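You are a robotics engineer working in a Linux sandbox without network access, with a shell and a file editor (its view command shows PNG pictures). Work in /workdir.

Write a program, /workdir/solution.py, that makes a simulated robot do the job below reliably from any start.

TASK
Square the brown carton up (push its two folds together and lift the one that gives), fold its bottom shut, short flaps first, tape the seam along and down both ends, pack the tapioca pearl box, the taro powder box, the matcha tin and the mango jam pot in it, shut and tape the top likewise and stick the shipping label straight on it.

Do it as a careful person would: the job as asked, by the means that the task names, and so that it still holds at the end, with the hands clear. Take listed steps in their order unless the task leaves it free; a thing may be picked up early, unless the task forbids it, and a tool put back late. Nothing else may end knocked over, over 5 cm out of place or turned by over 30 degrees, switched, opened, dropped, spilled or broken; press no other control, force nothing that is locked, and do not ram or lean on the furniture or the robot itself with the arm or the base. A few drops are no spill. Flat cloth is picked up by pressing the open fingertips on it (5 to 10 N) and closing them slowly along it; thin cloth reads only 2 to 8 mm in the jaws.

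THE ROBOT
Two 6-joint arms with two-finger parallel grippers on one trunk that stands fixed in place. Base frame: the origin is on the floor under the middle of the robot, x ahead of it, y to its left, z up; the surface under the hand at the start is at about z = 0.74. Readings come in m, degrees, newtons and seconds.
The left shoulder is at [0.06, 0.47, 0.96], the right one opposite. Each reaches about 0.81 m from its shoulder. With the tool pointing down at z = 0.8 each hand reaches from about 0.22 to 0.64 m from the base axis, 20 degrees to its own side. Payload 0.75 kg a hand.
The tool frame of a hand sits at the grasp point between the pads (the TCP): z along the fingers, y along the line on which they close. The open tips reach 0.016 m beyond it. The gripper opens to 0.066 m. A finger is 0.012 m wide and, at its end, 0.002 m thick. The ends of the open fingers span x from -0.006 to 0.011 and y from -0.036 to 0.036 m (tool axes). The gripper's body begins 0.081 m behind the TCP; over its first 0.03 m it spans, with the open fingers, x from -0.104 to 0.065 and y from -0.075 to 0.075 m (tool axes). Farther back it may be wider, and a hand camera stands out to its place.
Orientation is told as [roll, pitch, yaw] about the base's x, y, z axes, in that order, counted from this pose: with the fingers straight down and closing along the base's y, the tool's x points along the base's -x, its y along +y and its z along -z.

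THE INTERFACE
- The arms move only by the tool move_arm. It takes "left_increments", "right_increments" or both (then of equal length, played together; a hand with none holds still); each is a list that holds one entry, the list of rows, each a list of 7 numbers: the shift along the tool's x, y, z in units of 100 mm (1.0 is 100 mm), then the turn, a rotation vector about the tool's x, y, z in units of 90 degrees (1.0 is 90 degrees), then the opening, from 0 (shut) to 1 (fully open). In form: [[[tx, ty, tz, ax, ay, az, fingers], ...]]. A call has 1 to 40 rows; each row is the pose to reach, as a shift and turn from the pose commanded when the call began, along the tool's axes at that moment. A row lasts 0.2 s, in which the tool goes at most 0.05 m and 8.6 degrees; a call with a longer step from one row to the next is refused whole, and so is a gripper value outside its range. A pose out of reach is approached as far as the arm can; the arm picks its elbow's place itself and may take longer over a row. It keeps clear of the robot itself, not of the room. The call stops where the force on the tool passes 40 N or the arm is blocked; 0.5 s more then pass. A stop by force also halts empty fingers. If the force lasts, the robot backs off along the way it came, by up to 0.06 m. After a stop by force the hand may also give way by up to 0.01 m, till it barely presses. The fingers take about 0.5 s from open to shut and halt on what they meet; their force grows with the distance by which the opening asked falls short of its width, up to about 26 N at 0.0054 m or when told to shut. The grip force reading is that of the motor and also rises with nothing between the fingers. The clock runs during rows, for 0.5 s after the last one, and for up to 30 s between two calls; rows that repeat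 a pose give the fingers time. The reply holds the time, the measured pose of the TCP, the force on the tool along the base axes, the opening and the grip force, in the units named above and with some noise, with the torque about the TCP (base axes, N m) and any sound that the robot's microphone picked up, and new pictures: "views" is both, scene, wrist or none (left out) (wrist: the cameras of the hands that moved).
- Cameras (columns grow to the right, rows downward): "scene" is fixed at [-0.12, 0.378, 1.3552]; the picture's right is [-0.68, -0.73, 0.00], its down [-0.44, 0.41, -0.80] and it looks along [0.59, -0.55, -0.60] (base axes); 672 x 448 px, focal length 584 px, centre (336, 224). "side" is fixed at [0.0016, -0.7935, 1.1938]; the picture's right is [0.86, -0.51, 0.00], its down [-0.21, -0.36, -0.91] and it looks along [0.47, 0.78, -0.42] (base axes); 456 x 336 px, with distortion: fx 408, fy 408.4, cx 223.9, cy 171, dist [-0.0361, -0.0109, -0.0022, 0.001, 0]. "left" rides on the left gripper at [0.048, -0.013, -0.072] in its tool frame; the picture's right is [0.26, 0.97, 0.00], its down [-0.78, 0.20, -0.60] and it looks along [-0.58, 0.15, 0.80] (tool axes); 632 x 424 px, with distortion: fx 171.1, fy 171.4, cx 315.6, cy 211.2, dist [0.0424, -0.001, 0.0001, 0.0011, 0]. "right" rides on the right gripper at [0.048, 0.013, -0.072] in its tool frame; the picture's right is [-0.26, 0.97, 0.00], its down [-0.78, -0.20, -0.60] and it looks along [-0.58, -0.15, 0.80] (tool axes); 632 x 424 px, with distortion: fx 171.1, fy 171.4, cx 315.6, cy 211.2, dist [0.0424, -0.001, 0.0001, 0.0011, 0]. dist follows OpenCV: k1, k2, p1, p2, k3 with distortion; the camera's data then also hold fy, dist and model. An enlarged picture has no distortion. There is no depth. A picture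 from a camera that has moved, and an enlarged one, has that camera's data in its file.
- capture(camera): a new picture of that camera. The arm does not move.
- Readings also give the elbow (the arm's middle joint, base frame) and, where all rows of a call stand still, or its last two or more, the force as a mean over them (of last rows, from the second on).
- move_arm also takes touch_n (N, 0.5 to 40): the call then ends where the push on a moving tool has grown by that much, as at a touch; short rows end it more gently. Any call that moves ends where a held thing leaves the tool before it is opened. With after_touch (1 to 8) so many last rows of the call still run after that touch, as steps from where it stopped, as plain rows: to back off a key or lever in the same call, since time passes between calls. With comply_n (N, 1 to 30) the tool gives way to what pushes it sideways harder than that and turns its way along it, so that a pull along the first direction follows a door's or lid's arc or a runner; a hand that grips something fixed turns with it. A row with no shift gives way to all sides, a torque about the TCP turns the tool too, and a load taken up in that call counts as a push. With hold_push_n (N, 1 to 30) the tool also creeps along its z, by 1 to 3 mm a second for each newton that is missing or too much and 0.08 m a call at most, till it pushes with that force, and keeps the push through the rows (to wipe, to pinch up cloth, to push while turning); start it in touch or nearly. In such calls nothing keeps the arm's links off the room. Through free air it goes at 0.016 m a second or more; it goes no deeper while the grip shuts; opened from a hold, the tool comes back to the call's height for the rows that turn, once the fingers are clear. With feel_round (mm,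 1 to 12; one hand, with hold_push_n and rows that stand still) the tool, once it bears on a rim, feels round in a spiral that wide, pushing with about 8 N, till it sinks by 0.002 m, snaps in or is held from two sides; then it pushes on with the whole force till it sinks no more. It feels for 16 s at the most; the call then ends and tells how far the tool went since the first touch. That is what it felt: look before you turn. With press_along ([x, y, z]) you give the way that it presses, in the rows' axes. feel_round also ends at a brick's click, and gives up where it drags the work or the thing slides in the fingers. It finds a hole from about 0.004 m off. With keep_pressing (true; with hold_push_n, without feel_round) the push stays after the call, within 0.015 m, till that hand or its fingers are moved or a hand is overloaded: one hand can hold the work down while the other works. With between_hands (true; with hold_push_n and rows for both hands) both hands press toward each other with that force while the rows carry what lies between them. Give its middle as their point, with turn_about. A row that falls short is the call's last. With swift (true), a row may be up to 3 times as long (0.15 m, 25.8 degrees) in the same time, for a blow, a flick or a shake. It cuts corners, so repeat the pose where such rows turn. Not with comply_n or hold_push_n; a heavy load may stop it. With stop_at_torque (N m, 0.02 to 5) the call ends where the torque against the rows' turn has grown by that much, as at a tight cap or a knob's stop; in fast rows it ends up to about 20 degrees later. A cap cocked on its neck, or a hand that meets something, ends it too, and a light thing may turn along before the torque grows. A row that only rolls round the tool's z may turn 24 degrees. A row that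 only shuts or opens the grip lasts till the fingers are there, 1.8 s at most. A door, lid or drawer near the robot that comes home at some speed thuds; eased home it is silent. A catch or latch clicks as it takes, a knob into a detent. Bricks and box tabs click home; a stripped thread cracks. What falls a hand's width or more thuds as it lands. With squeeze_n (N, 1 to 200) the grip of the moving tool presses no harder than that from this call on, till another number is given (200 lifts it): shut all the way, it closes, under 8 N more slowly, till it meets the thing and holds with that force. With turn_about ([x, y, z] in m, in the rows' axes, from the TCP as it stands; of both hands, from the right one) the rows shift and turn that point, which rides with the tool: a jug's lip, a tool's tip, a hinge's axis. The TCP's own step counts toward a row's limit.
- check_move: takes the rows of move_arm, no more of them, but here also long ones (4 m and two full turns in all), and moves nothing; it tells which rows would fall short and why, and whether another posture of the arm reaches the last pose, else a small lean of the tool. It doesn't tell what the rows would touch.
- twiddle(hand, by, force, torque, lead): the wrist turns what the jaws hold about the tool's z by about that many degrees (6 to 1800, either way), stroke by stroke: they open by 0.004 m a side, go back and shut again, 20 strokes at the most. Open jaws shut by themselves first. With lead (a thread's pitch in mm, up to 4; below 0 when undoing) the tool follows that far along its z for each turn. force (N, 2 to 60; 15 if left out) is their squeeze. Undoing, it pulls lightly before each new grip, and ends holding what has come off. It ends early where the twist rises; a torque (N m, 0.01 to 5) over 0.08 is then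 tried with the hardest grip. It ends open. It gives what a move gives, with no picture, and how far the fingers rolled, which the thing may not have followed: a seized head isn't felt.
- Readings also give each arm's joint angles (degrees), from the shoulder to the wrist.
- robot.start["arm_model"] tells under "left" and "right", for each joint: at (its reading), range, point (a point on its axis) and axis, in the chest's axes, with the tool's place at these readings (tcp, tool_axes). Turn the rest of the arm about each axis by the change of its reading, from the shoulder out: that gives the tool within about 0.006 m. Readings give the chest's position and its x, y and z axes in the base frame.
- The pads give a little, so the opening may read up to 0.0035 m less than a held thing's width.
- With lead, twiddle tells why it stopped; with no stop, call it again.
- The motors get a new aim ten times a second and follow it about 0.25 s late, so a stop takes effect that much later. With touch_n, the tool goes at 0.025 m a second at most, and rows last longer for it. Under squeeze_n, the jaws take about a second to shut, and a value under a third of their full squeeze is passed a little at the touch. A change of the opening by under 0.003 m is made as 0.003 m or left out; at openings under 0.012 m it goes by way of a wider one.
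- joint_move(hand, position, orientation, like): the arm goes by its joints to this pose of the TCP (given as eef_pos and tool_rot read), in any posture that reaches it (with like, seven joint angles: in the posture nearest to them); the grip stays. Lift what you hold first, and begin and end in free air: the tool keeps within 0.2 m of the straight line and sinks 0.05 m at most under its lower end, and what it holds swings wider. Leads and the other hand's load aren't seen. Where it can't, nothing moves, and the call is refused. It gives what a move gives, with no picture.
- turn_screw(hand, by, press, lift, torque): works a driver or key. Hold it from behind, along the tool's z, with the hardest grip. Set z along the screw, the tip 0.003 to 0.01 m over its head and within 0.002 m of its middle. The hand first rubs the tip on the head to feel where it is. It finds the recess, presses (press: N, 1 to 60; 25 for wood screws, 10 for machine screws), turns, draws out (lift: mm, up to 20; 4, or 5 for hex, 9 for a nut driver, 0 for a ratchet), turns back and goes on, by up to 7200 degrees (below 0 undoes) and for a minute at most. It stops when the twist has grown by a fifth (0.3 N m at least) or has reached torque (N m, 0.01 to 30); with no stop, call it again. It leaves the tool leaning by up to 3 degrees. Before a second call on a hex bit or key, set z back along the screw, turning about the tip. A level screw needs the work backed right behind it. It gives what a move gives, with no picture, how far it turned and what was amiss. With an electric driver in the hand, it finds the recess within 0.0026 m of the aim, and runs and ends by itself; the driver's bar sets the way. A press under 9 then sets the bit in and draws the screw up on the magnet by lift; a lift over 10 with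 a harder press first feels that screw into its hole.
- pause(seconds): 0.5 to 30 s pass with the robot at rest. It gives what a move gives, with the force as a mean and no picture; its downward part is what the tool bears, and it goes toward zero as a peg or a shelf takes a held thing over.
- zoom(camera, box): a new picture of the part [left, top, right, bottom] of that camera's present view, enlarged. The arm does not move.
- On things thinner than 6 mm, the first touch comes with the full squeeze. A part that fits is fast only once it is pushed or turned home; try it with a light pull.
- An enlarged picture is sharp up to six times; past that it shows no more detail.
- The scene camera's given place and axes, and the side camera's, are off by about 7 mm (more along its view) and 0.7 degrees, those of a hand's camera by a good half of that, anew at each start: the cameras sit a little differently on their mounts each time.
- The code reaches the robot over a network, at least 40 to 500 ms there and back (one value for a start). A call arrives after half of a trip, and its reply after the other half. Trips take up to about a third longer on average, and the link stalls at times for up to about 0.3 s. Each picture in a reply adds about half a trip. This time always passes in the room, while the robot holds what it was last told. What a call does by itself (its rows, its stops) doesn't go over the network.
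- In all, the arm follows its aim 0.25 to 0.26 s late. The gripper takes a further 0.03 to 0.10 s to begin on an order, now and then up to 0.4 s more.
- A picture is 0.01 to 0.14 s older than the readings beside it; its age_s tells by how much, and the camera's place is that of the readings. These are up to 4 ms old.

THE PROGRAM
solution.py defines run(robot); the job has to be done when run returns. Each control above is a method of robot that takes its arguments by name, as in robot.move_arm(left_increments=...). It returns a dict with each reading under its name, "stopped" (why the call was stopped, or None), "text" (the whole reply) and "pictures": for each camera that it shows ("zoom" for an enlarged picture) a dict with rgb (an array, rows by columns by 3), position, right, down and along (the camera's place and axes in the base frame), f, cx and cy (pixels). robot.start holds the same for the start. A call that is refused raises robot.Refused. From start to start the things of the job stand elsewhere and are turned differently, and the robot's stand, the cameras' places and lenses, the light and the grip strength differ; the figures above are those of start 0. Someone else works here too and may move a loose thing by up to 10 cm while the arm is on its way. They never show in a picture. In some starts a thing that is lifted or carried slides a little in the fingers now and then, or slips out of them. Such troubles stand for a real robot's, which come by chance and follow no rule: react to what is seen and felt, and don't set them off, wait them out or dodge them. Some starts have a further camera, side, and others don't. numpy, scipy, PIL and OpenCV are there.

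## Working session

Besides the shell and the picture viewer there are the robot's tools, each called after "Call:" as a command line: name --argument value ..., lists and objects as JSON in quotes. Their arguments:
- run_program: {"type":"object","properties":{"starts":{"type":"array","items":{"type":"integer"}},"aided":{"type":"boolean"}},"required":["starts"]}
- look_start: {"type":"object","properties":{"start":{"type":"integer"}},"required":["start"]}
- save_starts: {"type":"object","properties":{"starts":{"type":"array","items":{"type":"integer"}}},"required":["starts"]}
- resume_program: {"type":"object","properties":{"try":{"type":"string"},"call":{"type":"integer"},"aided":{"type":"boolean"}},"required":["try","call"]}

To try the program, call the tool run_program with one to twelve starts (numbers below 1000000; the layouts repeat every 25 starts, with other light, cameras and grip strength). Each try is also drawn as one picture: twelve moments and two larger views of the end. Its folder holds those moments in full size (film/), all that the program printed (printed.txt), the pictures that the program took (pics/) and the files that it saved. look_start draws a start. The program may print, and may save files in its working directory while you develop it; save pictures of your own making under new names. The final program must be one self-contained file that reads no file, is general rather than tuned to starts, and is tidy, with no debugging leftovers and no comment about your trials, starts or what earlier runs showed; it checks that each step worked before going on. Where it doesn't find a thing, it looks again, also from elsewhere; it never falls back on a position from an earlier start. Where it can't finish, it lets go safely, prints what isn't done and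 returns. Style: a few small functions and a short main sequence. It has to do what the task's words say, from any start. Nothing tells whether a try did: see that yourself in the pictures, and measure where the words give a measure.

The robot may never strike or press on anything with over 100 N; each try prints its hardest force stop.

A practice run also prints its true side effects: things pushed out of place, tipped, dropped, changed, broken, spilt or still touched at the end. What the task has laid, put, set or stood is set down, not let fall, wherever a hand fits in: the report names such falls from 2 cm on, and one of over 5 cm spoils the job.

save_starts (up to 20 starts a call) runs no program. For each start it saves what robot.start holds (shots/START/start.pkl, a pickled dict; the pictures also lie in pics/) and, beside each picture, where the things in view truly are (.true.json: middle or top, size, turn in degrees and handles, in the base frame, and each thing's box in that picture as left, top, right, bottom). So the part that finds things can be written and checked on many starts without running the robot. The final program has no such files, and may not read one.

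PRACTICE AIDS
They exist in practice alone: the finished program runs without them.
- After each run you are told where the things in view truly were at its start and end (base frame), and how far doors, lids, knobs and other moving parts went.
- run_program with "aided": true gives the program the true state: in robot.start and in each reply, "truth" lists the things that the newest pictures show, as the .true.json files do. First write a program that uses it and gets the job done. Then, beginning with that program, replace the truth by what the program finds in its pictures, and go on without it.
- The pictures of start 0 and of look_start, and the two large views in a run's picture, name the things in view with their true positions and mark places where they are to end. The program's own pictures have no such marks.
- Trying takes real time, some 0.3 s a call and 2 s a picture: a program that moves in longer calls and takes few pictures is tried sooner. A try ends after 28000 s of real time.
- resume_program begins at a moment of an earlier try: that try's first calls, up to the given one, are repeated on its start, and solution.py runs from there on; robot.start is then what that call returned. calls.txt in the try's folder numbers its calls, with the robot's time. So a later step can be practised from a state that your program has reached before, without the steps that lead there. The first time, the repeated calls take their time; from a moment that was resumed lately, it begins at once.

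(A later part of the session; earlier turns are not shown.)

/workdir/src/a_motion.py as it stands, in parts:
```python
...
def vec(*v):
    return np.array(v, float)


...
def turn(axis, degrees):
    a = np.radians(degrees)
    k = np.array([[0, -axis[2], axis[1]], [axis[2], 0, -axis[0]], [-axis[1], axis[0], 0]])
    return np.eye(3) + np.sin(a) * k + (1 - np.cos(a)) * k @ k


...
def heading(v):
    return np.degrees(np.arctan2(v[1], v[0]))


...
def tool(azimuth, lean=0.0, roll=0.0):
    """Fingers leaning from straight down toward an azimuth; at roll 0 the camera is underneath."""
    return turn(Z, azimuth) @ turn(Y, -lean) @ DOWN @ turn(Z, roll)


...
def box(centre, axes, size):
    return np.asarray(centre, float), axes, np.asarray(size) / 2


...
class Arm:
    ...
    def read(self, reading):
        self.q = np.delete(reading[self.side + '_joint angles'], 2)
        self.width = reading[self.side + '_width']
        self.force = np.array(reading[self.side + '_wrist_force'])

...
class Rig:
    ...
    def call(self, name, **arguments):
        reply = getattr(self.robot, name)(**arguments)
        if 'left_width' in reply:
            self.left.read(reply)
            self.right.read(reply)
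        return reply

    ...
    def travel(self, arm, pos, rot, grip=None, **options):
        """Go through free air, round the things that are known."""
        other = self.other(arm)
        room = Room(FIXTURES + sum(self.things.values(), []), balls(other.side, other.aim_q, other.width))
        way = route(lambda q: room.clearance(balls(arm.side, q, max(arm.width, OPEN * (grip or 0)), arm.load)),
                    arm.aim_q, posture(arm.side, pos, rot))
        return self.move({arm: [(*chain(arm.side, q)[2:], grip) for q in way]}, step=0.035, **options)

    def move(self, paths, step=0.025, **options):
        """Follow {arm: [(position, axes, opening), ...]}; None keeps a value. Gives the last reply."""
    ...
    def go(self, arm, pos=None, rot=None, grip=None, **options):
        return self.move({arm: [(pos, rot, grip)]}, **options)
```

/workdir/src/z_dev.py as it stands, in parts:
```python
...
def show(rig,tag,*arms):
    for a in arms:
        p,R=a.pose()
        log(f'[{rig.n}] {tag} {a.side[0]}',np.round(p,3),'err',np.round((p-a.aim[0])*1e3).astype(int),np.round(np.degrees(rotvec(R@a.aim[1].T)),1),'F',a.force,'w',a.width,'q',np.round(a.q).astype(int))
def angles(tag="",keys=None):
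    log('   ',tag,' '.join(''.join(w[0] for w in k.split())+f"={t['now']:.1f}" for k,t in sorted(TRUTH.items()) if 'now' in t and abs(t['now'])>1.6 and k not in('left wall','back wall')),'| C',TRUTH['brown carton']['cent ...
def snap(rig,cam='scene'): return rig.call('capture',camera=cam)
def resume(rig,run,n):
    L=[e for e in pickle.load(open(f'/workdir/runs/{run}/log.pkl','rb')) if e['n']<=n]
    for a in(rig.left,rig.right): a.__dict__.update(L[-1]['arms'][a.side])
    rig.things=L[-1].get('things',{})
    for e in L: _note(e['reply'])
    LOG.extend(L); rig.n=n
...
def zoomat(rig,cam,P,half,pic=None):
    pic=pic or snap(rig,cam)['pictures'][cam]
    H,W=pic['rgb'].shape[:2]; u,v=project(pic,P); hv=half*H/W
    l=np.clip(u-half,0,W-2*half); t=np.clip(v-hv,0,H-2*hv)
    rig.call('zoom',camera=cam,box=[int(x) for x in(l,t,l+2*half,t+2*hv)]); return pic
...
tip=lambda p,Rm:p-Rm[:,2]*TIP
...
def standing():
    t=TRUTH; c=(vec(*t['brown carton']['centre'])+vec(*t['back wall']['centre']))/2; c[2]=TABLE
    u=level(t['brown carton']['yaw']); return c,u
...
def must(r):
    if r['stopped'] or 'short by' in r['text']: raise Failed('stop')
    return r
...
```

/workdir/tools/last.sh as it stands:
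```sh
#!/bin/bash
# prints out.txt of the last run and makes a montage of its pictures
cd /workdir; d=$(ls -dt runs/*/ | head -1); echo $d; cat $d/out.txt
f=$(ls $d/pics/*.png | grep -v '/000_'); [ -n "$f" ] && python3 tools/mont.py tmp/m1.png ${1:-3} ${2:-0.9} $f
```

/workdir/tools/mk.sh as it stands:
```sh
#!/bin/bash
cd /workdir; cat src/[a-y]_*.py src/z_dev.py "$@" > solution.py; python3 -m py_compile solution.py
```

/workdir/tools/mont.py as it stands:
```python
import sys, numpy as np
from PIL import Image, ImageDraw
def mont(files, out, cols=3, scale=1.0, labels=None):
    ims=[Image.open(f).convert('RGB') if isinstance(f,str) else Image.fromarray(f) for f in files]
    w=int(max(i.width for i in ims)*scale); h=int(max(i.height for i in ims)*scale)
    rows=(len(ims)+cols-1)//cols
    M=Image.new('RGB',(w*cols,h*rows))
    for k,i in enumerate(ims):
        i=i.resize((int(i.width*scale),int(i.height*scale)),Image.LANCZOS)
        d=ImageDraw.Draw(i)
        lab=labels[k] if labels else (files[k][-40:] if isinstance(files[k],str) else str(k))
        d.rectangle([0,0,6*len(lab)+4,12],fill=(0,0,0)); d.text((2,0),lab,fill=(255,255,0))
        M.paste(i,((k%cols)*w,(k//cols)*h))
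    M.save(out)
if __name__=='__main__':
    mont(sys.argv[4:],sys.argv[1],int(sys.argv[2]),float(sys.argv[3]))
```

Call:
resume_program --try "036_start9" --call 91 --aided true

```text
start 9: the program ran to its end; ended at 268 s after 15 calls; force stops 0; side effects: parcel back bottom is still touched; parcel front bottom is still touched; picture: runs/037_start9/film.png
truly, at the start (base frame, m): brown carton middle [0.39, -0.105, 0.742], turned -90.0 degrees; tapioca pearl box middle [0.25, 0.088, 0.76], turned -162.0 degrees; brown carton inside top [0.345, -0.105, 0.828], turned -90.0 degrees; taro powder box middle [0.399, 0.269, 0.758], turned 6.0 degrees; matcha tin middle [0.445, 0.09, 0.76], turned -90.0 degrees; mango jam pot middle [0.379, 0.181, 0.76], turned -120.0 degrees; shipping label middle [0.555, 0.14, 0.815], turned -90.0 degrees; brown carton left bottom flap middle [0.3, -0.07, 0.749], turned to 0.0 degrees (shut 90.0, open 0.0); brown carton front bottom flap middle [0.296, -0.105, 0.742], turned to 0.0 degrees (shut 90.0, open 0.0); brown carton left wall middle [0.39, -0.07, 0.749], turned to 2.0 degrees (shut 90.0, open 0.0); label feeder middle [0.581, 0.14, 0.777], turned -90.0 degrees; brown carton back bottom flap middle [0.296, -0.275, 0.752], turned to 0.0 degrees (shut 90.0, open 0.0); brown carton left top flap middle [0.48, -0.07, 0.749], turned to 0.0 degrees (shut 90.0, open 0.0); brown carton back wall middle [0.39, -0.275, 0.752], turned to 178.0 degrees (shut 90.0, open 0.0); brown carton front top flap middle [0.484, -0.105, 0.742], turned to 0.0 degrees (shut 90.0, open 0.0); brown carton right bottom flap middle [0.3, -0.31, 0.745], turned to -0.0 degrees (shut 90.0, open 0.0)
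truly, at the end (base frame, m): brown carton middle [0.551, -0.046, 0.929], turned 160.0 degrees; tapioca pearl box middle [0.25, 0.088, 0.76], turned -162.0 degrees; brown carton inside top [0.519, -0.137, 0.936], turned 160.0 degrees; taro powder box middle [0.399, 0.269, 0.758], turned 6.0 degrees; matcha tin middle [0.445, 0.09, 0.76], turned -90.0 degrees; mango jam pot middle [0.379, 0.181, 0.76], turned -120.0 degrees; shipping label middle [0.555, 0.14, 0.815], turned -90.0 degrees; brown carton back bottom flap middle [0.484, -0.224, 0.949], turned to 8.3 degrees (shut 90.0, open 0.0); brown carton right bottom flap middle [0.441, -0.114, 0.943], turned to 82.1 degrees (shut 90.0, open 0.0); brown carton front bottom flap middle [0.538, -0.082, 1.014], turned to 2.4 degrees (shut 90.0, open 0.0); brown carton back wall middle [0.494, -0.195, 0.861], turned to 91.3 degrees (shut 90.0, open 0.0); brown carton right wall middle [0.408, -0.08, 0.895], turned to 88.7 degrees (shut 90.0, open 0.0); brown carton left bottom flap middle [0.591, -0.166, 0.944], turned to 81.0 degrees (shut 90.0, open 0.0); brown carton right top flap middle [0.419, -0.046, 0.812], turned to -1.4 degrees (shut 90.0, open 0.0); brown carton back top flap middle [0.509, -0.155, 0.777], turned to 8.3 degrees (shut 90.0, open 0.0); brown carton front top flap middle [0.564, -0.011, 0.843], turned to 0.4 degrees (shut 90.0, open 0.0)
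truly, parts that move: brown carton left bottom flap turns from 90 (shut) to 0 (open) degrees: 0 at the start, -0.1 to 133.9 on the way, 81 at the end; brown carton front bottom flap turns from 90 (shut) to 0 (open) degrees: 0 at the start, -2.2 to 8.3 on the way, 2.4 at the end; brown carton left wall turns from 90 (shut) to 0 (open) degrees: 2 at the start, 2 to 92.2 on the way, 89.7 at the end; brown carton back bottom flap turns from 90 (shut) to 0 (open) degrees: 0 at the start, -2.5 to 19.6 on the way, 8.3 at the end; brown carton left top flap turns from 90 (shut) to 0 (open) degrees: 0 at the start, 0 to 1.3 on the way, 1.2 at the end; brown carton back wall turns from 90 (shut) to 0 (open) degrees: 178 at the start, 87.8 to 178 on the way, 91.3 at the end; brown carton front top flap turns from 90 (shut) to 0 (open) degrees: 0 at the start, -2.9 to 12.2 on the way, 0.4 at the end; brown carton right bottom flap turns from 90 (shut) to 0 (open) degrees: -0 at the start, -0.1 to 136 on the way, 82.1 at the end
```

```bash
cd /workdir; tools/last.sh 3 0.6
```

```text
runs/037_start9/
    stop fbf=1.9 lbf=81.0 rbf=82.2 rw=90.4 | C [0.465, -0.068, 0.876] 165.0 90
[94]  l [ 0.386 -0.074  0.951] err [ 1  0 11] [-0.6 -0.8 -0.6] F [-0.8  2.   9. ] w 0.0658 q [ 66  38  64 -34  49  56]
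    0 fbf=2.3 lbf=81.0 rbf=82.2 rw=90.4 | C [0.465, -0.068, 0.876] 165.0 90
[97]  l [ 0.387 -0.074  0.95 ] err [ 2  0 11] [-0.6 -0.9 -0.6] F [-1.4  2.4 10.3] w 0.0658 q [ 66  38  64 -34  49  56]
[97]  r [ 0.384 -0.242  0.993] err [ 2 -1 -3] [-0.1  0.4 -0.2] F [-2.6 -1.8  0. ] w 0.066 q [  14   -5  126   66   51 -103]
    15 bbf=7.6 fbf=4.3 lbf=81.0 rbf=82.2 rw=88.6 | C [0.466, -0.066, 0.876] 165.0 90
[98]  l [ 0.387 -0.074  0.95 ] err [ 2  0 11] [-0.6 -0.9 -0.6] F [-2.9  4.6  9.2] w 0.066 q [ 66  38  64 -34  49  56]
[98]  r [ 0.39  -0.232  0.992] err [ 3 -6 -2] [-0.5  0.  -0.6] F [-3.  -5.6  0.3] w 0.066 q [  16   -4  125   66   49 -102]
    25 bbf=13.0 fbf=5.5 ftf=1.7 lbf=81.0 rbf=82.4 rw=89.2 | C [0.468, -0.064, 0.876] 165.0 89
[99]  l [ 0.389 -0.073  0.95 ] err [ 4  1 11] [-0.4 -1.  -0.3] F [-3.1  6.4  9.7] w 0.066 q [ 66  38  64 -34  49  56]
[99]  r [ 0.395 -0.224  0.99 ] err [ 5 -8 -2] [-0.7 -0.1 -0.8] F [-3.4 -7.6  1.8] w 0.066 q [  18   -3  124   67   47 -102]
    35 bbf=15.0 fbf=6.8 ftf=4.3 lbf=81.0 rbf=82.5 rw=89.4 | C [0.475, -0.06, 0.876] 164.0 89
[100]  l [ 0.396 -0.068  0.95 ] err [11  6 11] [-0.4 -1.   0.5] F [-2.   7.7  9.3] w 0.066 q [ 65  38  64 -34  49  56]
[100]  r [ 0.398 -0.217  0.985] err [  6 -10  -2] [-0.4 -0.1 -1. ] F [-4.2 -9.5  3.5] w 0.066 q [  19   -1  123   68   46 -102]
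    45 bbf=17.6 fbf=7.4 ftf=7.8 lbf=81.0 rbf=82.7 rw=89.7 | C [0.48, -0.055, 0.876] 164.0 89
[101]  l [ 0.401 -0.064  0.949] err [16 10 10] [-0.3 -0.9  1.2] F [-0.6  8.5  8.9] w 0.066 q [ 65  38  64 -34  49  56]
[101]  r [ 0.402 -0.212  0.98 ] err [  8 -13  -1] [-0.7 -0.7 -1.3] F [ -5.9 -11.1   3.8] w 0.066 q [  20    0  123   70   44 -103]
    60 bbf=17.8 fbf=8.0 ftf=12.2 lbf=81.1 rbf=82.7 rw=89.7 | C [0.489, -0.047, 0.874] 163.0 89
[102]  l [ 0.411 -0.056  0.948] err [26 18  9] [ 0.1 -0.9  2.4] F [-0.5 10.7  7.7] w 0.066 q [ 64  38  64 -34  50  56]
[102]  r [ 0.407 -0.206  0.967] err [ 11 -17  -2] [-0.9 -0.8 -1.8] F [ -5.9 -14.5   4.7] w 0.066 q [  21    2  123   72   42 -106]
    up bbf=17.9 fbf=5.1 lbf=81.1 rbf=82.9 rw=89.6 | C [0.507, -0.028, 0.924] 164.0 108
    20 bbf=18.5 btf=2.4 fbf=7.5 lbf=81.2 rbf=83.0 rw=89.6 | C [0.521, -0.03, 0.931] 163.0 112
[104]  l [ 0.427 -0.051  1.001] err [48 33  4] [ 0.5 -0.8  5.5] F [-0.6 19.4  3. ] w 0.066 q [56 32 64 -4 45  7]
[104]  r [ 0.409 -0.202  0.957] err [ 11 -16  -5] [-1.3  0.  -2.3] F [ -5.1 -15.1   0.9] w 0.066 q [  21    4  122   73   41 -106]
    42 bbf=19.6 btf=9.2 fbf=8.3 lbf=81.5 rbf=83.4 rw=89.6 | C [0.536, -0.039, 0.927] 161.0 113
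[105]  l [ 0.442 -0.059  0.996] err [68 45 10] [ 0.5 -1.8  6.9] F [ 0.8 22.5  5.9] w 0.0661 q [55 35 59 -6 46  8]
[105]  r [ 0.415 -0.205  0.947] err [ 16 -23  -7] [-1.2  0.2 -3.5] F [ -6.2 -18.4   1.1] w 0.066 q [  21    5  123   75   40 -109]
[106] STOP stopped in row 4 (left hand): the arm was blocked (hand on something outside); the commanded pose is now the measured one
Traceback (most recent call last):
  File "solution.py", line 335, in run
    try: main(rig)
         ~~~~^^^^^
  File "solution.py", line 411, in main
    long_flaps(rig,c,a)
    ~~~~~~~~~~^^^^^^^^^
  File "solution.py", line 404, in long_flaps
    must(rig.move({L:[left(j) for j in np.linspace(prev,k,5)[1:]],R:[right(np.interp(j,[0,40,70],[60,75,90])) for j in np.linspace(prev,k,5)[1:]]},step=.008)); angles(k); show(rig,'',L,R); prev=k
    ~~~~^^^^^^^^^^^^^^^^^^^^^^^^^^^^^^^^^^^^^^^^^^^^^^^^^^^^^^^^^^^^^^^^^^^^^^^^^^^^^^^^^^^^^^^^^^^^^^^^^^^^^^^^^^^^^^^^^^^^^^^^^^^^^^^^^^^^^^^^^^^^^^^^^^^^^^
  File "solution.py", line 373, in must
    if r['stopped'] or 'short by' in r['text']: raise Failed('stop')
                                                ^^^^^^^^^^^^^^^^^^^^
<run_path>.Failed: stop
```

```bash
cd /workdir; cat > exp/e14.py <<'EOF'
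HINGE=.1865
def long_flaps(rig,c,a):
    L,R=rig.left,rig.right; b=np.cross(Z,a); top=c+HINGE*Z
    RL=tool(heading(a)-40,40); RW=tool(heading(b),12)
    def on(s,k,r,gap): return top+s*.085*b+turn(np.cross(Z,-s*b),k)@(r*Z+gap*s*b)
    def side(s,k,gap=.0037): Rm=tool(heading(-s*b),70); return tip(on(s,k,.06,gap),Rm),Rm,1
    def left(k,gap=.0037): return tip(on(1,k,.06,gap)-.05*a-.033*RL[:,1],RL),RL,1
    w=lambda z:tip(top+.003*b+z*Z,RW)
    must(rig.travel(L,*side(1,0,.03)))
    must(rig.travel(R,w(.11),RW,.5)); must(rig.go(R,w(-.006),step=.015)); angles('in')
    rig.go(R,grip=1); angles('spread'); show(rig,'',R)
    rig.go(R,w(-.02),step=.005); angles('down'); show(rig,'',R); snap(rig,'right')
    for k in(0,15,30,50):
        L.push=-4*b*(k>0); R.push=-L.push
        must(rig.move({L:[side(1,k)],R:[(None,None,None)]},step=.008)); angles(k); show(rig,'',L,R)
    R.push=0*Z; L.push=-4*Z; must(rig.move({L:[side(1,52)],R:[(None,None,.5)]})); rig.go(R,w(.11)); angles('out')
    must(rig.move({L:[side(1,k) for k in(60,70,80,90)]},step=.01)); L.push=-16*Z; rig.go(L); angles('left shut'); show(rig,'',L)
    must(rig.travel(R,*side(-1,0,.03)))
    must(rig.move({R:[side(-1,k) for k in range(0,91,10)]},step=.01)); R.push=-12*Z; rig.go(R); angles('right shut'); show(rig,'',R); snap(rig)
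    rig.call('pause',seconds=10)
    L.push=0*Z; must(rig.move({L:[side(1,k) for k in(75,60,45)]+[side(1,40,.025),left(40,.025)]})); angles('off')
    must(rig.move({L:[left(k) for k in(50,60,70,80,90)]},step=.01))
    L.push=-18*Z; rig.go(L); angles('push'); R.push=0*Z
    rig.go(R,R.aim[0]+.05*Z-.05*b); angles('held'); show(rig,'',L); snap(rig)
def main(rig):
    resume(rig,'036_start9',91); L,R=rig.left,rig.right
    snap(rig); c,a=standing(); a=-a
    rig.things['carton']=[box(c+.1365*Z,turn(Z,heading(a)),(.25,.18,.273))]
    long_flaps(rig,c,a)
EOF
tools/mk.sh exp/e14.py
```

```text
(no output)
```

Call:
resume_program --try "036_start9" --call 91 --aided true

```text
start 9: the program ran to its end; ended at 273 s after 17 calls; force stops 1, the hardest at 40 N; side effects: parcel is still touched; parcel back bottom is still touched; picture: runs/038_start9/film.png
truly, at the start (base frame, m): brown carton middle [0.39, -0.105, 0.742], turned -90.0 degrees; tapioca pearl box middle [0.25, 0.088, 0.76], turned -162.0 degrees; brown carton inside top [0.345, -0.105, 0.828], turned -90.0 degrees; taro powder box middle [0.399, 0.269, 0.758], turned 6.0 degrees; matcha tin middle [0.445, 0.09, 0.76], turned -90.0 degrees; mango jam pot middle [0.379, 0.181, 0.76], turned -120.0 degrees; shipping label middle [0.555, 0.14, 0.815], turned -90.0 degrees; brown carton left bottom flap middle [0.3, -0.07, 0.749], turned to 0.0 degrees (shut 90.0, open 0.0); brown carton front bottom flap middle [0.296, -0.105, 0.742], turned to 0.0 degrees (shut 90.0, open 0.0); brown carton left wall middle [0.39, -0.07, 0.749], turned to 2.0 degrees (shut 90.0, open 0.0); label feeder middle [0.581, 0.14, 0.777], turned -90.0 degrees; brown carton back bottom flap middle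 [0.296, -0.275, 0.752], turned to 0.0 degrees (shut 90.0, open 0.0); brown carton left top flap middle [0.48, -0.07, 0.749], turned to 0.0 degrees (shut 90.0, open 0.0); brown carton back wall middle [0.39, -0.275, 0.752], turned to 178.0 degrees (shut 90.0, open 0.0); brown carton front top flap middle [0.484, -0.105, 0.742], turned to 0.0 degrees (shut 90.0, open 0.0); brown carton right bottom flap middle [0.3, -0.31, 0.745], turned to -0.0 degrees (shut 90.0, open 0.0)
truly, at the end (base frame, m): brown carton middle [0.443, -0.085, 0.874], turned 164.0 degrees; tapioca pearl box middle [0.25, 0.088, 0.76], turned -162.0 degrees; taro powder box middle [0.399, 0.269, 0.758], turned 6.0 degrees; matcha tin middle [0.445, 0.09, 0.76], turned -90.0 degrees; mango jam pot middle [0.379, 0.181, 0.76], turned -120.0 degrees; shipping label middle [0.555, 0.14, 0.815], turned -90.0 degrees; brown carton back bottom flap middle [0.4, -0.236, 0.967], turned to 21.0 degrees (shut 90.0, open 0.0); brown carton front bottom flap middle [0.441, -0.094, 0.967], turned to 14.5 degrees (shut 90.0, open 0.0); brown carton left bottom flap middle [0.496, -0.189, 0.928], turned to 82.8 degrees (shut 90.0, open 0.0); brown carton front top flap middle [0.441, -0.095, 0.782], turned to 13.0 degrees (shut 90.0, open 0.0); brown carton left wall middle [0.537, -0.202, 0.875], turned to 89.8 degrees (shut 90.0, open 0.0); brown carton back wall middle [0.396, -0.252, 0.876], turned to 90.2 degrees (shut 90.0, open 0.0); brown carton right bottom flap middle [0.344, -0.146, 0.927], turned to 83.4 degrees (shut 90.0, open 0.0); brown carton left top flap middle [0.535, -0.203, 0.785], turned to 1.4 degrees (shut 90.0, open 0.0); brown carton right wall middle [0.302, -0.135, 0.875], turned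 to 89.8 degrees (shut 90.0, open 0.0); brown carton right top flap middle [0.301, -0.136, 0.786], turned to -1.4 degrees (shut 90.0, open 0.0)
truly, parts that move: brown carton left bottom flap turns from 90 (shut) to 0 (open) degrees: 0 at the start, 0 to 90 on the way, 82.8 at the end; brown carton front bottom flap turns from 90 (shut) to 0 (open) degrees: 0 at the start, 0 to 37.8 on the way, 14.5 at the end; brown carton left wall turns from 90 (shut) to 0 (open) degrees: 2 at the start, 2 to 90.4 on the way, 89.8 at the end; brown carton back bottom flap turns from 90 (shut) to 0 (open) degrees: 0 at the start, -0.2 to 21 on the way, 21 at the end; brown carton left top flap turns from 90 (shut) to 0 (open) degrees: 0 at the start, 0 to 1.4 on the way, 1.4 at the end; brown carton back wall turns from 90 (shut) to 0 (open) degrees: 178 at the start, 89.5 to 178 on the way, 90.2 at the end; brown carton front top flap turns from 90 (shut) to 0 (open) degrees: 0 at the start, -1.5 to 13 on the way, 13 at the end; brown carton right bottom flap turns from 90 (shut) to 0 (open) degrees: -0 at the start, -0 to 91.1 on the way, 83.4 at the end
```

```bash
cd /workdir; tools/last.sh 2 0.8
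```

```text
runs/038_start9/
    in lbf=81.0 rbf=82.2 rw=90.4 | C [0.465, -0.068, 0.876] 165.0 90
    spread lbf=80.5 rbf=81.6 rw=90.4 | C [0.466, -0.068, 0.876] 165.0 90
[96]  r [ 0.444 -0.152  0.936] err [ 1  1 -1] [ 0.1 -0.1 -0. ] F [-1.1 -2.1  7.9] w 0.057 q [ 37  24  82   6  66 -40]
    down lbf=86.8 rbf=88.0 rw=90.4 | C [0.466, -0.067, 0.876] 165.0 90
[97]  r [ 0.444 -0.152  0.926] err [1 0 4] [ 0.3 -0.4 -0. ] F [-1.7 -0.4  6.2] w 0.0547 q [ 37  24  83   7  64 -41]
    0 lbf=87.8 rbf=88.9 rw=90.4 | C [0.466, -0.068, 0.876] 165.0 90
[99]  l [ 0.472 -0.05   0.993] err [2 2 1] [ 0.2 -0.6  0.1] F [-5.7  5.4  0. ] w 0.0658 q [ 36  51  46  74  67 -93]
[99]  r [ 0.444 -0.152  0.925] err [1 0 3] [ 0.2 -0.3 -0.1] F [-0.2 -0.6  4.4] w 0.0547 q [ 37  24  83   7  63 -41]
    15 fbf=12.9 lbf=89.5 rbf=90.6 rw=90.5 | C [0.466, -0.068, 0.876] 165.0 90
[100]  l [ 0.47  -0.064  0.993] err [5 3 3] [-0.2 -0.5  0.5] F [-4.7  9.   1.5] w 0.0658 q [ 37  53  42  74  66 -90]
[100]  r [ 0.444 -0.152  0.922] err [1 0 0] [ 0.1 -0.2 -0.1] F [-0.3 -3.3  4. ] w 0.0546 q [ 37  24  83   7  63 -41]
    30 fbf=20.7 lbf=89.7 rbf=90.9 rw=90.5 | C [0.466, -0.068, 0.876] 165.0 90
[101]  l [ 0.472 -0.073  0.992] err [10  8  6] [-0.4 -0.6  1.2] F [-4.  11.5  2.8] w 0.0658 q [ 37  55  38  73  65 -88]
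[101]  r [ 0.444 -0.152  0.922] err [1 0 0] [ 0.1 -0.2 -0.1] F [-1.1 -5.8  4.3] w 0.0546 q [ 37  24  83   7  63 -41]
    50 fbf=37.8 lbf=90.0 rbf=91.1 rw=90.5 | C [0.466, -0.068, 0.876] 165.0 90
[102]  l [ 0.472 -0.087  0.982] err [15 11  8] [-0.5 -0.6  1.7] F [-3.7 11.5  2.5] w 0.0656 q [ 38  59  34  72  64 -87]
[102]  r [ 0.443 -0.152  0.922] err [0 0 0] [ 0.1 -0.1 -0.1] F [-0.9 -5.6  3.2] w 0.0546 q [ 37  24  83   7  63 -41]
    out fbf=14.7 lbf=82.0 rbf=82.2 rw=89.5 | C [0.448, -0.115, 0.876] 167.0 90
    left shut fbf=14.7 lbf=82.0 rbf=81.9 rw=89.5 | C [0.448, -0.13, 0.876] 166.0 90
[106]  l [ 0.454 -0.11   0.902] err [  0   4 -34] [3.2 0.2 0. ] F [-4.4  3.7  1. ] w 0.0658 q [ 41  67  30  71  62 -88]
[108] STOP stopped in row 14 (right hand): the force on the tool passed its limit at 40 N (the readings are from after the stop); the commanded pose is now the m
Traceback (most recent call last):
  File "solution.py", line 335, in run
    try: main(rig)
         ~~~~^^^^^
  File "solution.py", line 415, in main
    long_flaps(rig,c,a)
    ~~~~~~~~~~^^^^^^^^^
  File "solution.py", line 405, in long_flaps
    must(rig.move({R:[side(-1,k) for k in range(0,91,10)]},step=.01)); R.push=-12*Z; rig.go(R); angles('right shut'); show(rig,'',R); snap(rig)
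    ~~~~^^^^^^^^^^^^^^^^^^^^^^^^^^^^^^^^^^^^^^^^^^^^^^^^^^^^^^^^^^^^^
  File "solution.py", line 373, in must
    if r['stopped'] or 'short by' in r['text']: raise Failed('stop')
                                                ^^^^^^^^^^^^^^^^^^^^
<run_path>.Failed: stop
```

```bash
cd /workdir; python3 - <<'EOF'
s=open('exp/e14.py').read()
s=s.replace("RW=tool(heading(b),12)","RW=tool(heading(b),7)").replace("top+.003*b+z*Z","top-.012*b+z*Z")
a=s.index("    for k in(0,15,30,50):"); e=s.index("    must(rig.travel(R,*side(-1,0,.03)))")
s=s[:a]+"""    for k in(0,20,40,60,80):
        L.push=-7.5*(k>0)*(np.cos(np.radians(k))*b+np.sin(np.radians(k))*Z); R.push=-(L.push@b)*b
        must(rig.move({L:[side(1,k)],R:[(None,None,None)]},step=.008)); angles(k)
    show(rig,'',L,R)
    R.push=0*Z; L.push=-10*Z; must(rig.move({L:[side(1,82)],R:[(None,None,.5)]})); rig.go(R,w(.11)); angles('out')
    L.push=-18*Z; must(rig.move({L:[side(1,90)]},step=.01)); angles('left shut'); show(rig,'',L)
"""+s[e:]
s=s.replace("""    must(rig.move({R:[side(-1,k) for k in range(0,91,10)]},step=.01)); R.push=-12*Z; rig.go(R);""","""    for k in(0,20,40,60,80,90):
        R.push=-7.5*(k>0)*(-np.cos(np.radians(k))*b+np.sin(np.radians(k))*Z); L.push=-18*Z-.6*(R.push@b)*b
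        must(rig.move({R:[side(-1,k)],L:[(None,None,None)]},step=.008)); angles(k)
    R.push=-14*Z; rig.go(R);""")
open('exp/e14.py','w').write(s)
EOF
tools/mk.sh exp/e14.py
```

```text
(no output)
```

Call:
resume_program --try "036_start9" --call 91 --aided true

```text
start 9: the program ran to its end; ended at 304 s after 30 calls; force stops 0; side effects: parcel back bottom is still touched; parcel right bottom is still touched; parcel front bottom is still touched; picture: runs/039_start9/film.png
truly, at the start (base frame, m): brown carton middle [0.39, -0.105, 0.742], turned -90.0 degrees; tapioca pearl box middle [0.25, 0.088, 0.76], turned -162.0 degrees; brown carton inside top [0.345, -0.105, 0.828], turned -90.0 degrees; taro powder box middle [0.399, 0.269, 0.758], turned 6.0 degrees; matcha tin middle [0.445, 0.09, 0.76], turned -90.0 degrees; mango jam pot middle [0.379, 0.181, 0.76], turned -120.0 degrees; shipping label middle [0.555, 0.14, 0.815], turned -90.0 degrees; brown carton left bottom flap middle [0.3, -0.07, 0.749], turned to 0.0 degrees (shut 90.0, open 0.0); brown carton front bottom flap middle [0.296, -0.105, 0.742], turned to 0.0 degrees (shut 90.0, open 0.0); brown carton left wall middle [0.39, -0.07, 0.749], turned to 2.0 degrees (shut 90.0, open 0.0); label feeder middle [0.581, 0.14, 0.777], turned -90.0 degrees; brown carton back bottom flap middle [0.296, -0.275, 0.752], turned to 0.0 degrees (shut 90.0, open 0.0); brown carton left top flap middle [0.48, -0.07, 0.749], turned to 0.0 degrees (shut 90.0, open 0.0); brown carton back wall middle [0.39, -0.275, 0.752], turned to 178.0 degrees (shut 90.0, open 0.0); brown carton front top flap middle [0.484, -0.105, 0.742], turned to 0.0 degrees (shut 90.0, open 0.0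); brown carton right bottom flap middle [0.3, -0.31, 0.745], turned to -0.0 degrees (shut 90.0, open 0.0)
truly, at the end (base frame, m): brown carton middle [0.503, -0.009, 0.876], turned 167.0 degrees; tapioca pearl box middle [0.25, 0.088, 0.76], turned -162.0 degrees; brown carton inside top [0.484, -0.094, 0.921], turned 167.0 degrees; taro powder box middle [0.399, 0.269, 0.758], turned 6.0 degrees; matcha tin middle [0.445, 0.09, 0.76], turned -90.0 degrees; mango jam pot middle [0.379, 0.181, 0.76], turned -120.0 degrees; shipping label middle [0.555, 0.14, 0.815], turned -90.0 degrees; brown carton right bottom flap middle [0.403, -0.077, 0.925], turned to 87.4 degrees (shut 90.0, open 0.0); brown carton back bottom flap middle [0.458, -0.176, 0.971], turned to 1.0 degrees (shut 90.0, open 0.0); brown carton right wall middle [0.362, -0.066, 0.876], turned to 87.7 degrees (shut 90.0, open 0.0); brown carton back wall middle [0.458, -0.177, 0.877], turned to 92.3 degrees (shut 90.0, open 0.0); brown carton front bottom flap middle [0.494, -0.047, 0.944], turned to 66.0 degrees (shut 90.0, open 0.0); brown carton right top flap middle [0.361, -0.067, 0.786], turned to -1.4 degrees (shut 90.0, open 0.0); brown carton left bottom flap middle [0.558, -0.109, 0.924], turned to 89.2 degrees (shut 90.0, open 0.0); brown carton back top flap middle [0.458, -0.179, 0.783], turned to -1.2 degrees (shut 90.0, open 0.0); brown carton front top flap middle [0.502, -0.018, 0.783], turned to 10.6 degrees (shut 90.0, open 0.0)
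truly, parts that move: brown carton left bottom flap turns from 90 (shut) to 0 (open) degrees: 0 at the start, 0 to 91.5 on the way, 89.2 at the end; brown carton front bottom flap turns from 90 (shut) to 0 (open) degrees: 0 at the start, 0 to 90.3 on the way, 66 at the end; brown carton left wall turns from 90 (shut) to 0 (open) degrees: 2 at the start, 2 to 90.4 on the way, 87.7 at the end; brown carton back bottom flap turns from 90 (shut) to 0 (open) degrees: 0 at the start, -2 to 20.8 on the way, 1 at the end; brown carton left top flap turns from 90 (shut) to 0 (open) degrees: 0 at the start, 0 to 0 on the way, 0 at the end; brown carton back wall turns from 90 (shut) to 0 (open) degrees: 178 at the start, 89.6 to 178 on the way, 92.3 at the end; brown carton front top flap turns from 90 (shut) to 0 (open) degrees: 0 at the start, -0.8 to 17.7 on the way, 10.6 at the end; brown carton right bottom flap turns from 90 (shut) to 0 (open) degrees: -0 at the start, -0 to 92.9 on the way, 87.4 at the end
```

```bash
cd /workdir; tools/last.sh 2 0.8
```

```text
runs/039_start9/
    in lbf=81.0 rbf=82.1 rw=88.1 | C [0.472, -0.071, 0.878] 165.0 91
    spread lbf=80.4 rbf=81.5 rw=88.0 | C [0.469, -0.072, 0.876] 165.0 90
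[96]  r [ 0.44  -0.165  0.936] err [1 0 0] [0.3 0.1 0.1] F [-1.5 -0.3  7.1] w 0.0581 q [ 37  24  80   3  70 -39]
    down bbf=-1.7 lbf=87.0 rbf=88.4 rw=88.0 | C [0.469, -0.072, 0.876] 165.0 90
[97]  r [ 0.44  -0.165  0.927] err [1 1 5] [ 0.5 -0.3  0.2] F [0.9 1.1 6.1] w 0.0558 q [ 37  24  82   3  68 -39]
    0 bbf=-1.7 lbf=87.9 rbf=89.2 rw=88.0 | C [0.469, -0.072, 0.876] 165.0 90
    20 bbf=-2.0 fbf=20.8 lbf=89.0 rbf=90.5 rw=88.0 | C [0.47, -0.071, 0.876] 165.0 90
    40 bbf=-2.0 fbf=38.3 lbf=90.1 rbf=91.6 rw=88.0 | C [0.469, -0.072, 0.876] 165.0 90
    60 fbf=64.3 lbf=90.7 rbf=92.1 rw=88.0 | C [0.469, -0.073, 0.876] 165.0 90
    80 fbf=86.0 lbf=91.5 rbf=92.9 rw=88.0 | C [0.469, -0.073, 0.876] 165.0 90
[103]  l [ 0.45  -0.114  0.944] err [-4 -2 -2] [ 0.4 -0.2 -0.4] F [-2.1  1.7  5.2] w 0.0658 q [ 42  64  29  72  63 -86]
[103]  r [ 0.44  -0.166  0.92 ] err [ 0 -1 -2] [ 0.2 -0.2  0.2] F [-1.6 -2.8  0. ] w 0.0556 q [ 37  24  82   3  67 -39]
    out fbf=90.3 lbf=90.0 rbf=90.0 rw=88.0 | C [0.469, -0.073, 0.876] 165.0 90
    left shut fbf=90.3 lbf=90.0 rbf=90.0 rw=88.0 | C [0.469, -0.073, 0.876] 165.0 90
[106]  l [ 0.453 -0.114  0.94 ] err [ 0 -1  4] [-0.4 -0.   0.3] F [-3.9  3.  19. ] w 0.0658 q [ 42  65  29  73  62 -88]
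    0 fbf=90.3 lbf=90.0 rbf=90.0 rw=87.9 | C [0.47, -0.072, 0.876] 165.0 90
    20 bbf=10.0 btf=-3.8 fbf=90.3 ftf=7.8 lbf=90.0 rbf=90.2 rw=87.9 | C [0.473, -0.06, 0.876] 165.0 90
    40 bbf=20.4 btf=-5.8 fbf=90.3 ftf=10.7 lbf=90.0 rbf=90.2 rw=87.9 | C [0.476, -0.056, 0.875] 165.0 90
    60 bbf=20.8 btf=-6.4 fbf=90.3 ftf=17.6 lbf=90.0 rbf=90.2 rw=87.9 | C [0.49, -0.045, 0.872] 165.0 89
    80 bbf=13.8 btf=-5.8 fbf=90.3 ftf=17.7 lbf=90.0 rbf=90.2 rw=87.8 | C [0.503, -0.035, 0.872] 165.0 89
    90 bbf=7.8 btf=-6.0 fbf=90.3 ftf=17.7 lbf=90.0 rbf=90.2 rw=87.8 | C [0.506, -0.033, 0.872] 165.0 89
    right shut bbf=7.8 btf=-6.1 fbf=90.3 ftf=17.7 lbf=90.0 rbf=90.2 rw=87.7 | C [0.506, -0.033, 0.872] 165.0 89
[114]  r [ 0.443 -0.213  0.916] err [ 10 -22 -20] [-3.2  0.3 -2.1] F [ -3.3 -11.2   0.9] w 0.066 q [  14   18  123   97   53 -137]
    off bbf=7.7 fbf=52.8 ftf=17.6 lbf=88.9 rbf=87.7 rw=87.8 | C [0.505, -0.017, 0.876] 164.0 90
    push fbf=65.9 ftf=17.6 lbf=89.2 rbf=87.4 rw=87.7 | C [0.503, -0.01, 0.876] 167.0 90
    held fbf=66.0 ftf=10.6 lbf=89.2 rbf=87.4 rw=87.7 | C [0.503, -0.009, 0.876] 167.0 90
[120]  l [ 0.37  -0.123  0.942] err [2 3 0] [ 2.2 -2.4 -2.7] F [ 1.2 -0.6 20.5] w 0.061 q [64 42 57 -7 42  8]
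```

```bash
cd /workdir; cat > exp/e14.py <<'EOF'
HINGE=.1865
def long_flaps(rig,c,a):
    L,R=rig.left,rig.right; b=np.cross(Z,a); top=c+HINGE*Z
    RL=tool(heading(a)-40,40); RW=tool(heading(b),6)
    def on(s,k,r,gap): return top+s*.085*b+turn(np.cross(Z,-s*b),k)@(r*Z+gap*s*b)
    def side(s,k,gap=.0037,r=.06): Rm=tool(heading(-s*b),70); return tip(on(s,k,r,gap),Rm),Rm,1
    def left(k,gap=.0037): return tip(on(1,k,.06,gap)-.05*a-.033*RL[:,1],RL),RL,1
    def fold(arm,s):
        other=rig.other(arm)
        for k in(0,20,40,60,80,88):
            arm.push=-7.5*(k>0)*(s*np.cos(np.radians(k))*b+np.sin(np.radians(k))*Z); other.push=-(arm.push@b)*b
            must(rig.move({arm:[side(s,k)],other:[(None,None,None)]},step=.008)); angles(k)
        show(rig,'',L,R)
    w=lambda z:tip(top-.008*b+z*Z,RW)
    must(rig.travel(L,*side(1,0,.03)))
    must(rig.travel(R,w(.11),RW,.5)); must(rig.go(R,w(-.006),step=.015)); angles('in')
    rig.go(R,grip=1); rig.go(R,w(-.02),step=.005)
    fold(L,1)
    R.push=0*Z; rig.go(R,grip=.5); rig.go(R,w(.11)); angles('out')
    must(rig.travel(R,*side(-1,0,.03)))
    L.push=0*Z; must(rig.move({L:[side(1,k) for k in(75,60,45)]+[side(1,20,.01),side(1,0,.02,.02),side(1,0,.015,-.012),side(1,0,.005,-.012)]})); angles('stop')
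    fold(R,-1); R.push=-12*Z; L.push=0*Z
    must(rig.move({L:[side(1,0,.03,-.012),side(1,0,.025,.05),left(40,.02)],R:[side(-1,90)]*3})); angles('off')
    L.push=-6*Z; must(rig.move({L:[left(k) for k in(50,60,70,80,90)]},step=.01))
    L.push=-18*Z; rig.go(L); angles('push'); R.push=0*Z
    rig.go(R,R.aim[0]+.05*Z-.05*b); angles('held'); show(rig,'',L); snap(rig)
def main(rig):
    resume(rig,'036_start9',91); L,R=rig.left,rig.right
    snap(rig); c,a=standing(); a=-a
    rig.things['carton']=[box(c+.1365*Z,turn(Z,heading(a)),(.25,.18,.273))]
    long_flaps(rig,c,a)
    RR=tool(0,0); must(rig.travel(R,vec(.36,-.53,.93),RR,1)); snap(rig,'right')
    zoomat(rig,'right',vec(.44,-.53,.77),110)
    RR=tool(-60,20); must(rig.travel(R,vec(.42,-.46,.9),RR,1)); zoomat(rig,'right',vec(.52,-.53,.77),70)
EOF
tools/mk.sh exp/e14.py
```

```text
(no output)
```

Call:
resume_program --try "036_start9" --call 91 --aided true

```text
start 9: the program ran to its end; ended at 305 s after 34 calls; force stops 0; side effects: parcel back bottom is still touched; parcel front bottom is still touched; picture: runs/040_start9/film.png
truly, at the start (base frame, m): brown carton middle [0.39, -0.105, 0.742], turned -90.0 degrees; tapioca pearl box middle [0.25, 0.088, 0.76], turned -162.0 degrees; brown carton inside top [0.345, -0.105, 0.828], turned -90.0 degrees; taro powder box middle [0.399, 0.269, 0.758], turned 6.0 degrees; matcha tin middle [0.445, 0.09, 0.76], turned -90.0 degrees; mango jam pot middle [0.379, 0.181, 0.76], turned -120.0 degrees; shipping label middle [0.555, 0.14, 0.815], turned -90.0 degrees; brown carton left bottom flap middle [0.3, -0.07, 0.749], turned to 0.0 degrees (shut 90.0, open 0.0); brown carton front bottom flap middle [0.296, -0.105, 0.742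], turned to 0.0 degrees (shut 90.0, open 0.0); brown carton left wall middle [0.39, -0.07, 0.749], turned to 2.0 degrees (shut 90.0, open 0.0); label feeder middle [0.581, 0.14, 0.777], turned -90.0 degrees; brown carton back bottom flap middle [0.296, -0.275, 0.752], turned to 0.0 degrees (shut 90.0, open 0.0); brown carton left top flap middle [0.48, -0.07, 0.749], turned to 0.0 degrees (shut 90.0, open 0.0); brown carton back wall middle [0.39, -0.275, 0.752], turned to 178.0 degrees (shut 90.0, open 0.0); brown carton front top flap middle [0.484, -0.105, 0.742], turned to 0.0 degrees (shut 90.0, open 0.0); brown carton right bottom flap middle [0.3, -0.31, 0.745], turned to -0.0 degrees (shut 90.0, open 0.0)
truly, at the end (base frame, m): brown carton middle [0.462, -0.077, 0.876], turned 165.0 degrees; tapioca pearl box middle [0.25, 0.088, 0.76], turned -162.0 degrees; brown carton inside top [0.44, -0.16, 0.921], turned 165.0 degrees; taro powder box middle [0.399, 0.269, 0.758], turned 6.0 degrees; matcha tin middle [0.445, 0.09, 0.76], turned -90.0 degrees; mango jam pot middle [0.379, 0.181, 0.76], turned -120.0 degrees; shipping label middle [0.555, 0.14, 0.815], turned -90.0 degrees; brown carton right bottom flap middle [0.364, -0.14, 0.921], turned to 92.0 degrees (shut 90.0, open 0.0); brown carton front bottom flap middle [0.451, -0.118, 0.927], turned to 90.4 degrees (shut 90.0, open 0.0); brown carton right wall middle [0.323, -0.129, 0.876], turned to 90.4 degrees (shut 90.0, open 0.0); brown carton back bottom flap middle [0.43, -0.203, 0.927], turned to 90.4 degrees (shut 90.0, open 0.0); red tape gun middle [0.414, -0.516, 0.769], turned 10.0 degrees; brown carton back wall middle [0.418, -0.245, 0.876], turned to 89.6 degrees (shut 90.0, open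 0.0); brown carton left bottom flap middle [0.516, -0.182, 0.921], turned to 92.3 degrees (shut 90.0, open 0.0); brown carton right top flap middle [0.323, -0.129, 0.786], turned to -0.0 degrees (shut 90.0, open 0.0); brown carton front top flap middle [0.463, -0.074, 0.783], turned to -3.8 degrees (shut 90.0, open 0.0)
truly, parts that move: brown carton left bottom flap turns from 90 (shut) to 0 (open) degrees: 0 at the start, 0 to 92.3 on the way, 92.3 at the end; brown carton front bottom flap turns from 90 (shut) to 0 (open) degrees: 0 at the start, 0 to 90.4 on the way, 90.4 at the end; brown carton left wall turns from 90 (shut) to 0 (open) degrees: 2 at the start, 2 to 90.4 on the way, 90.3 at the end; brown carton back bottom flap turns from 90 (shut) to 0 (open) degrees: 0 at the start, -0.2 to 90.4 on the way, 90.4 at the end; brown carton left top flap turns from 90 (shut) to 0 (open) degrees: 0 at the start, 0 to 1.1 on the way, 1.1 at the end; brown carton back wall turns from 90 (shut) to 0 (open) degrees: 178 at the start, 89.5 to 178 on the way, 89.6 at the end; brown carton front top flap turns from 90 (shut) to 0 (open) degrees: 0 at the start, -4.5 to 0.3 on the way, -3.8 at the end; brown carton right bottom flap turns from 90 (shut) to 0 (open) degrees: -0 at the start, -0 to 92.6 on the way, 92 at the end
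```

```bash
cd /workdir; tools/last.sh 3 0.8
```

```text
runs/040_start9/
    in lbf=81.0 rbf=82.2 rw=90.4 | C [0.465, -0.068, 0.876] 165.0 90
    0 lbf=87.0 rbf=88.5 rw=90.4 | C [0.466, -0.068, 0.876] 165.0 90
    20 fbf=22.6 lbf=89.2 rbf=90.7 rw=90.4 | C [0.466, -0.067, 0.876] 165.0 90
    40 fbf=44.2 lbf=90.2 rbf=91.7 rw=90.4 | C [0.466, -0.067, 0.876] 165.0 90
    60 fbf=67.1 lbf=90.9 rbf=92.4 rw=90.4 | C [0.466, -0.068, 0.876] 165.0 90
    80 fbf=88.1 lbf=91.1 rbf=92.6 rw=90.4 | C [0.466, -0.068, 0.876] 165.0 90
    88 fbf=90.4 lbf=91.4 rbf=92.6 rw=90.4 | C [0.466, -0.069, 0.876] 165.0 90
[103]  l [ 0.45  -0.117  0.94 ] err [-3 -3  2] [-0.1 -0.1 -0.3] F [ 1.  -1.8  8.4] w 0.0658 q [ 42  65  28  72  63 -87]
[103]  r [ 0.441 -0.162  0.92 ] err [ 0 -1 -3] [0.2 0.  0.1] F [-1.2 -2.3 -0.2] w 0.0558 q [ 38  26  80   2  69 -38]
    out fbf=90.3 lbf=90.0 rbf=90.0 rw=90.4 | C [0.466, -0.069, 0.876] 165.0 90
    stop fbf=52.9 lbf=87.2 rbf=87.8 rw=90.4 | C [0.464, -0.071, 0.876] 165.0 90
    0 fbf=52.8 lbf=87.2 rbf=87.8 rw=90.3 | C [0.464, -0.071, 0.876] 165.0 90
    20 bbf=21.5 fbf=52.6 lbf=87.2 rbf=87.8 rw=90.3 | C [0.464, -0.072, 0.876] 165.0 90
    40 bbf=44.6 fbf=52.6 lbf=87.2 rbf=87.8 rw=90.3 | C [0.464, -0.072, 0.876] 165.0 90
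    60 bbf=66.6 fbf=52.6 lbf=88.5 rbf=88.2 rw=90.3 | C [0.464, -0.071, 0.876] 165.0 90
    80 bbf=88.6 fbf=52.6 lbf=89.7 rbf=89.6 rw=90.3 | C [0.464, -0.071, 0.876] 165.0 90
    88 bbf=90.3 fbf=52.6 lbf=90.0 rbf=90.0 rw=90.3 | C [0.464, -0.071, 0.876] 165.0 90
[113]  l [ 0.472 -0.053  0.922] err [ 2 -2  2] [-0.1 -0.6  0.2] F [-1.1  1.8  0.3] w 0.0658 q [  36   56   50   78   64 -102]
[113]  r [ 0.437 -0.191  0.939] err [4 0 1] [-0.   0.3 -0.8] F [-1.6 -0.2 10.7] w 0.0658 q [  17   16  122   99   54 -135]
    off bbf=90.3 fbf=52.6 lbf=90.0 rbf=90.0 rw=90.3 | C [0.464, -0.071, 0.876] 165.0 90
    push bbf=90.4 btf=5.0 fbf=90.3 lbf=91.1 rbf=91.1 rw=90.3 | C [0.462, -0.078, 0.876] 165.0 90
    held bbf=90.4 btf=5.0 fbf=90.4 ftf=-4.5 lbf=92.3 rbf=92.0 rw=90.3 | C [0.462, -0.078, 0.876] 165.0 90
[117]  l [ 0.371 -0.123  0.944] err [3 3 1] [ 0.3 -0.3  0.2] F [ 3.5 -3.5 21.8] w 0.0658 q [63 42 57 -6 42 11]
```

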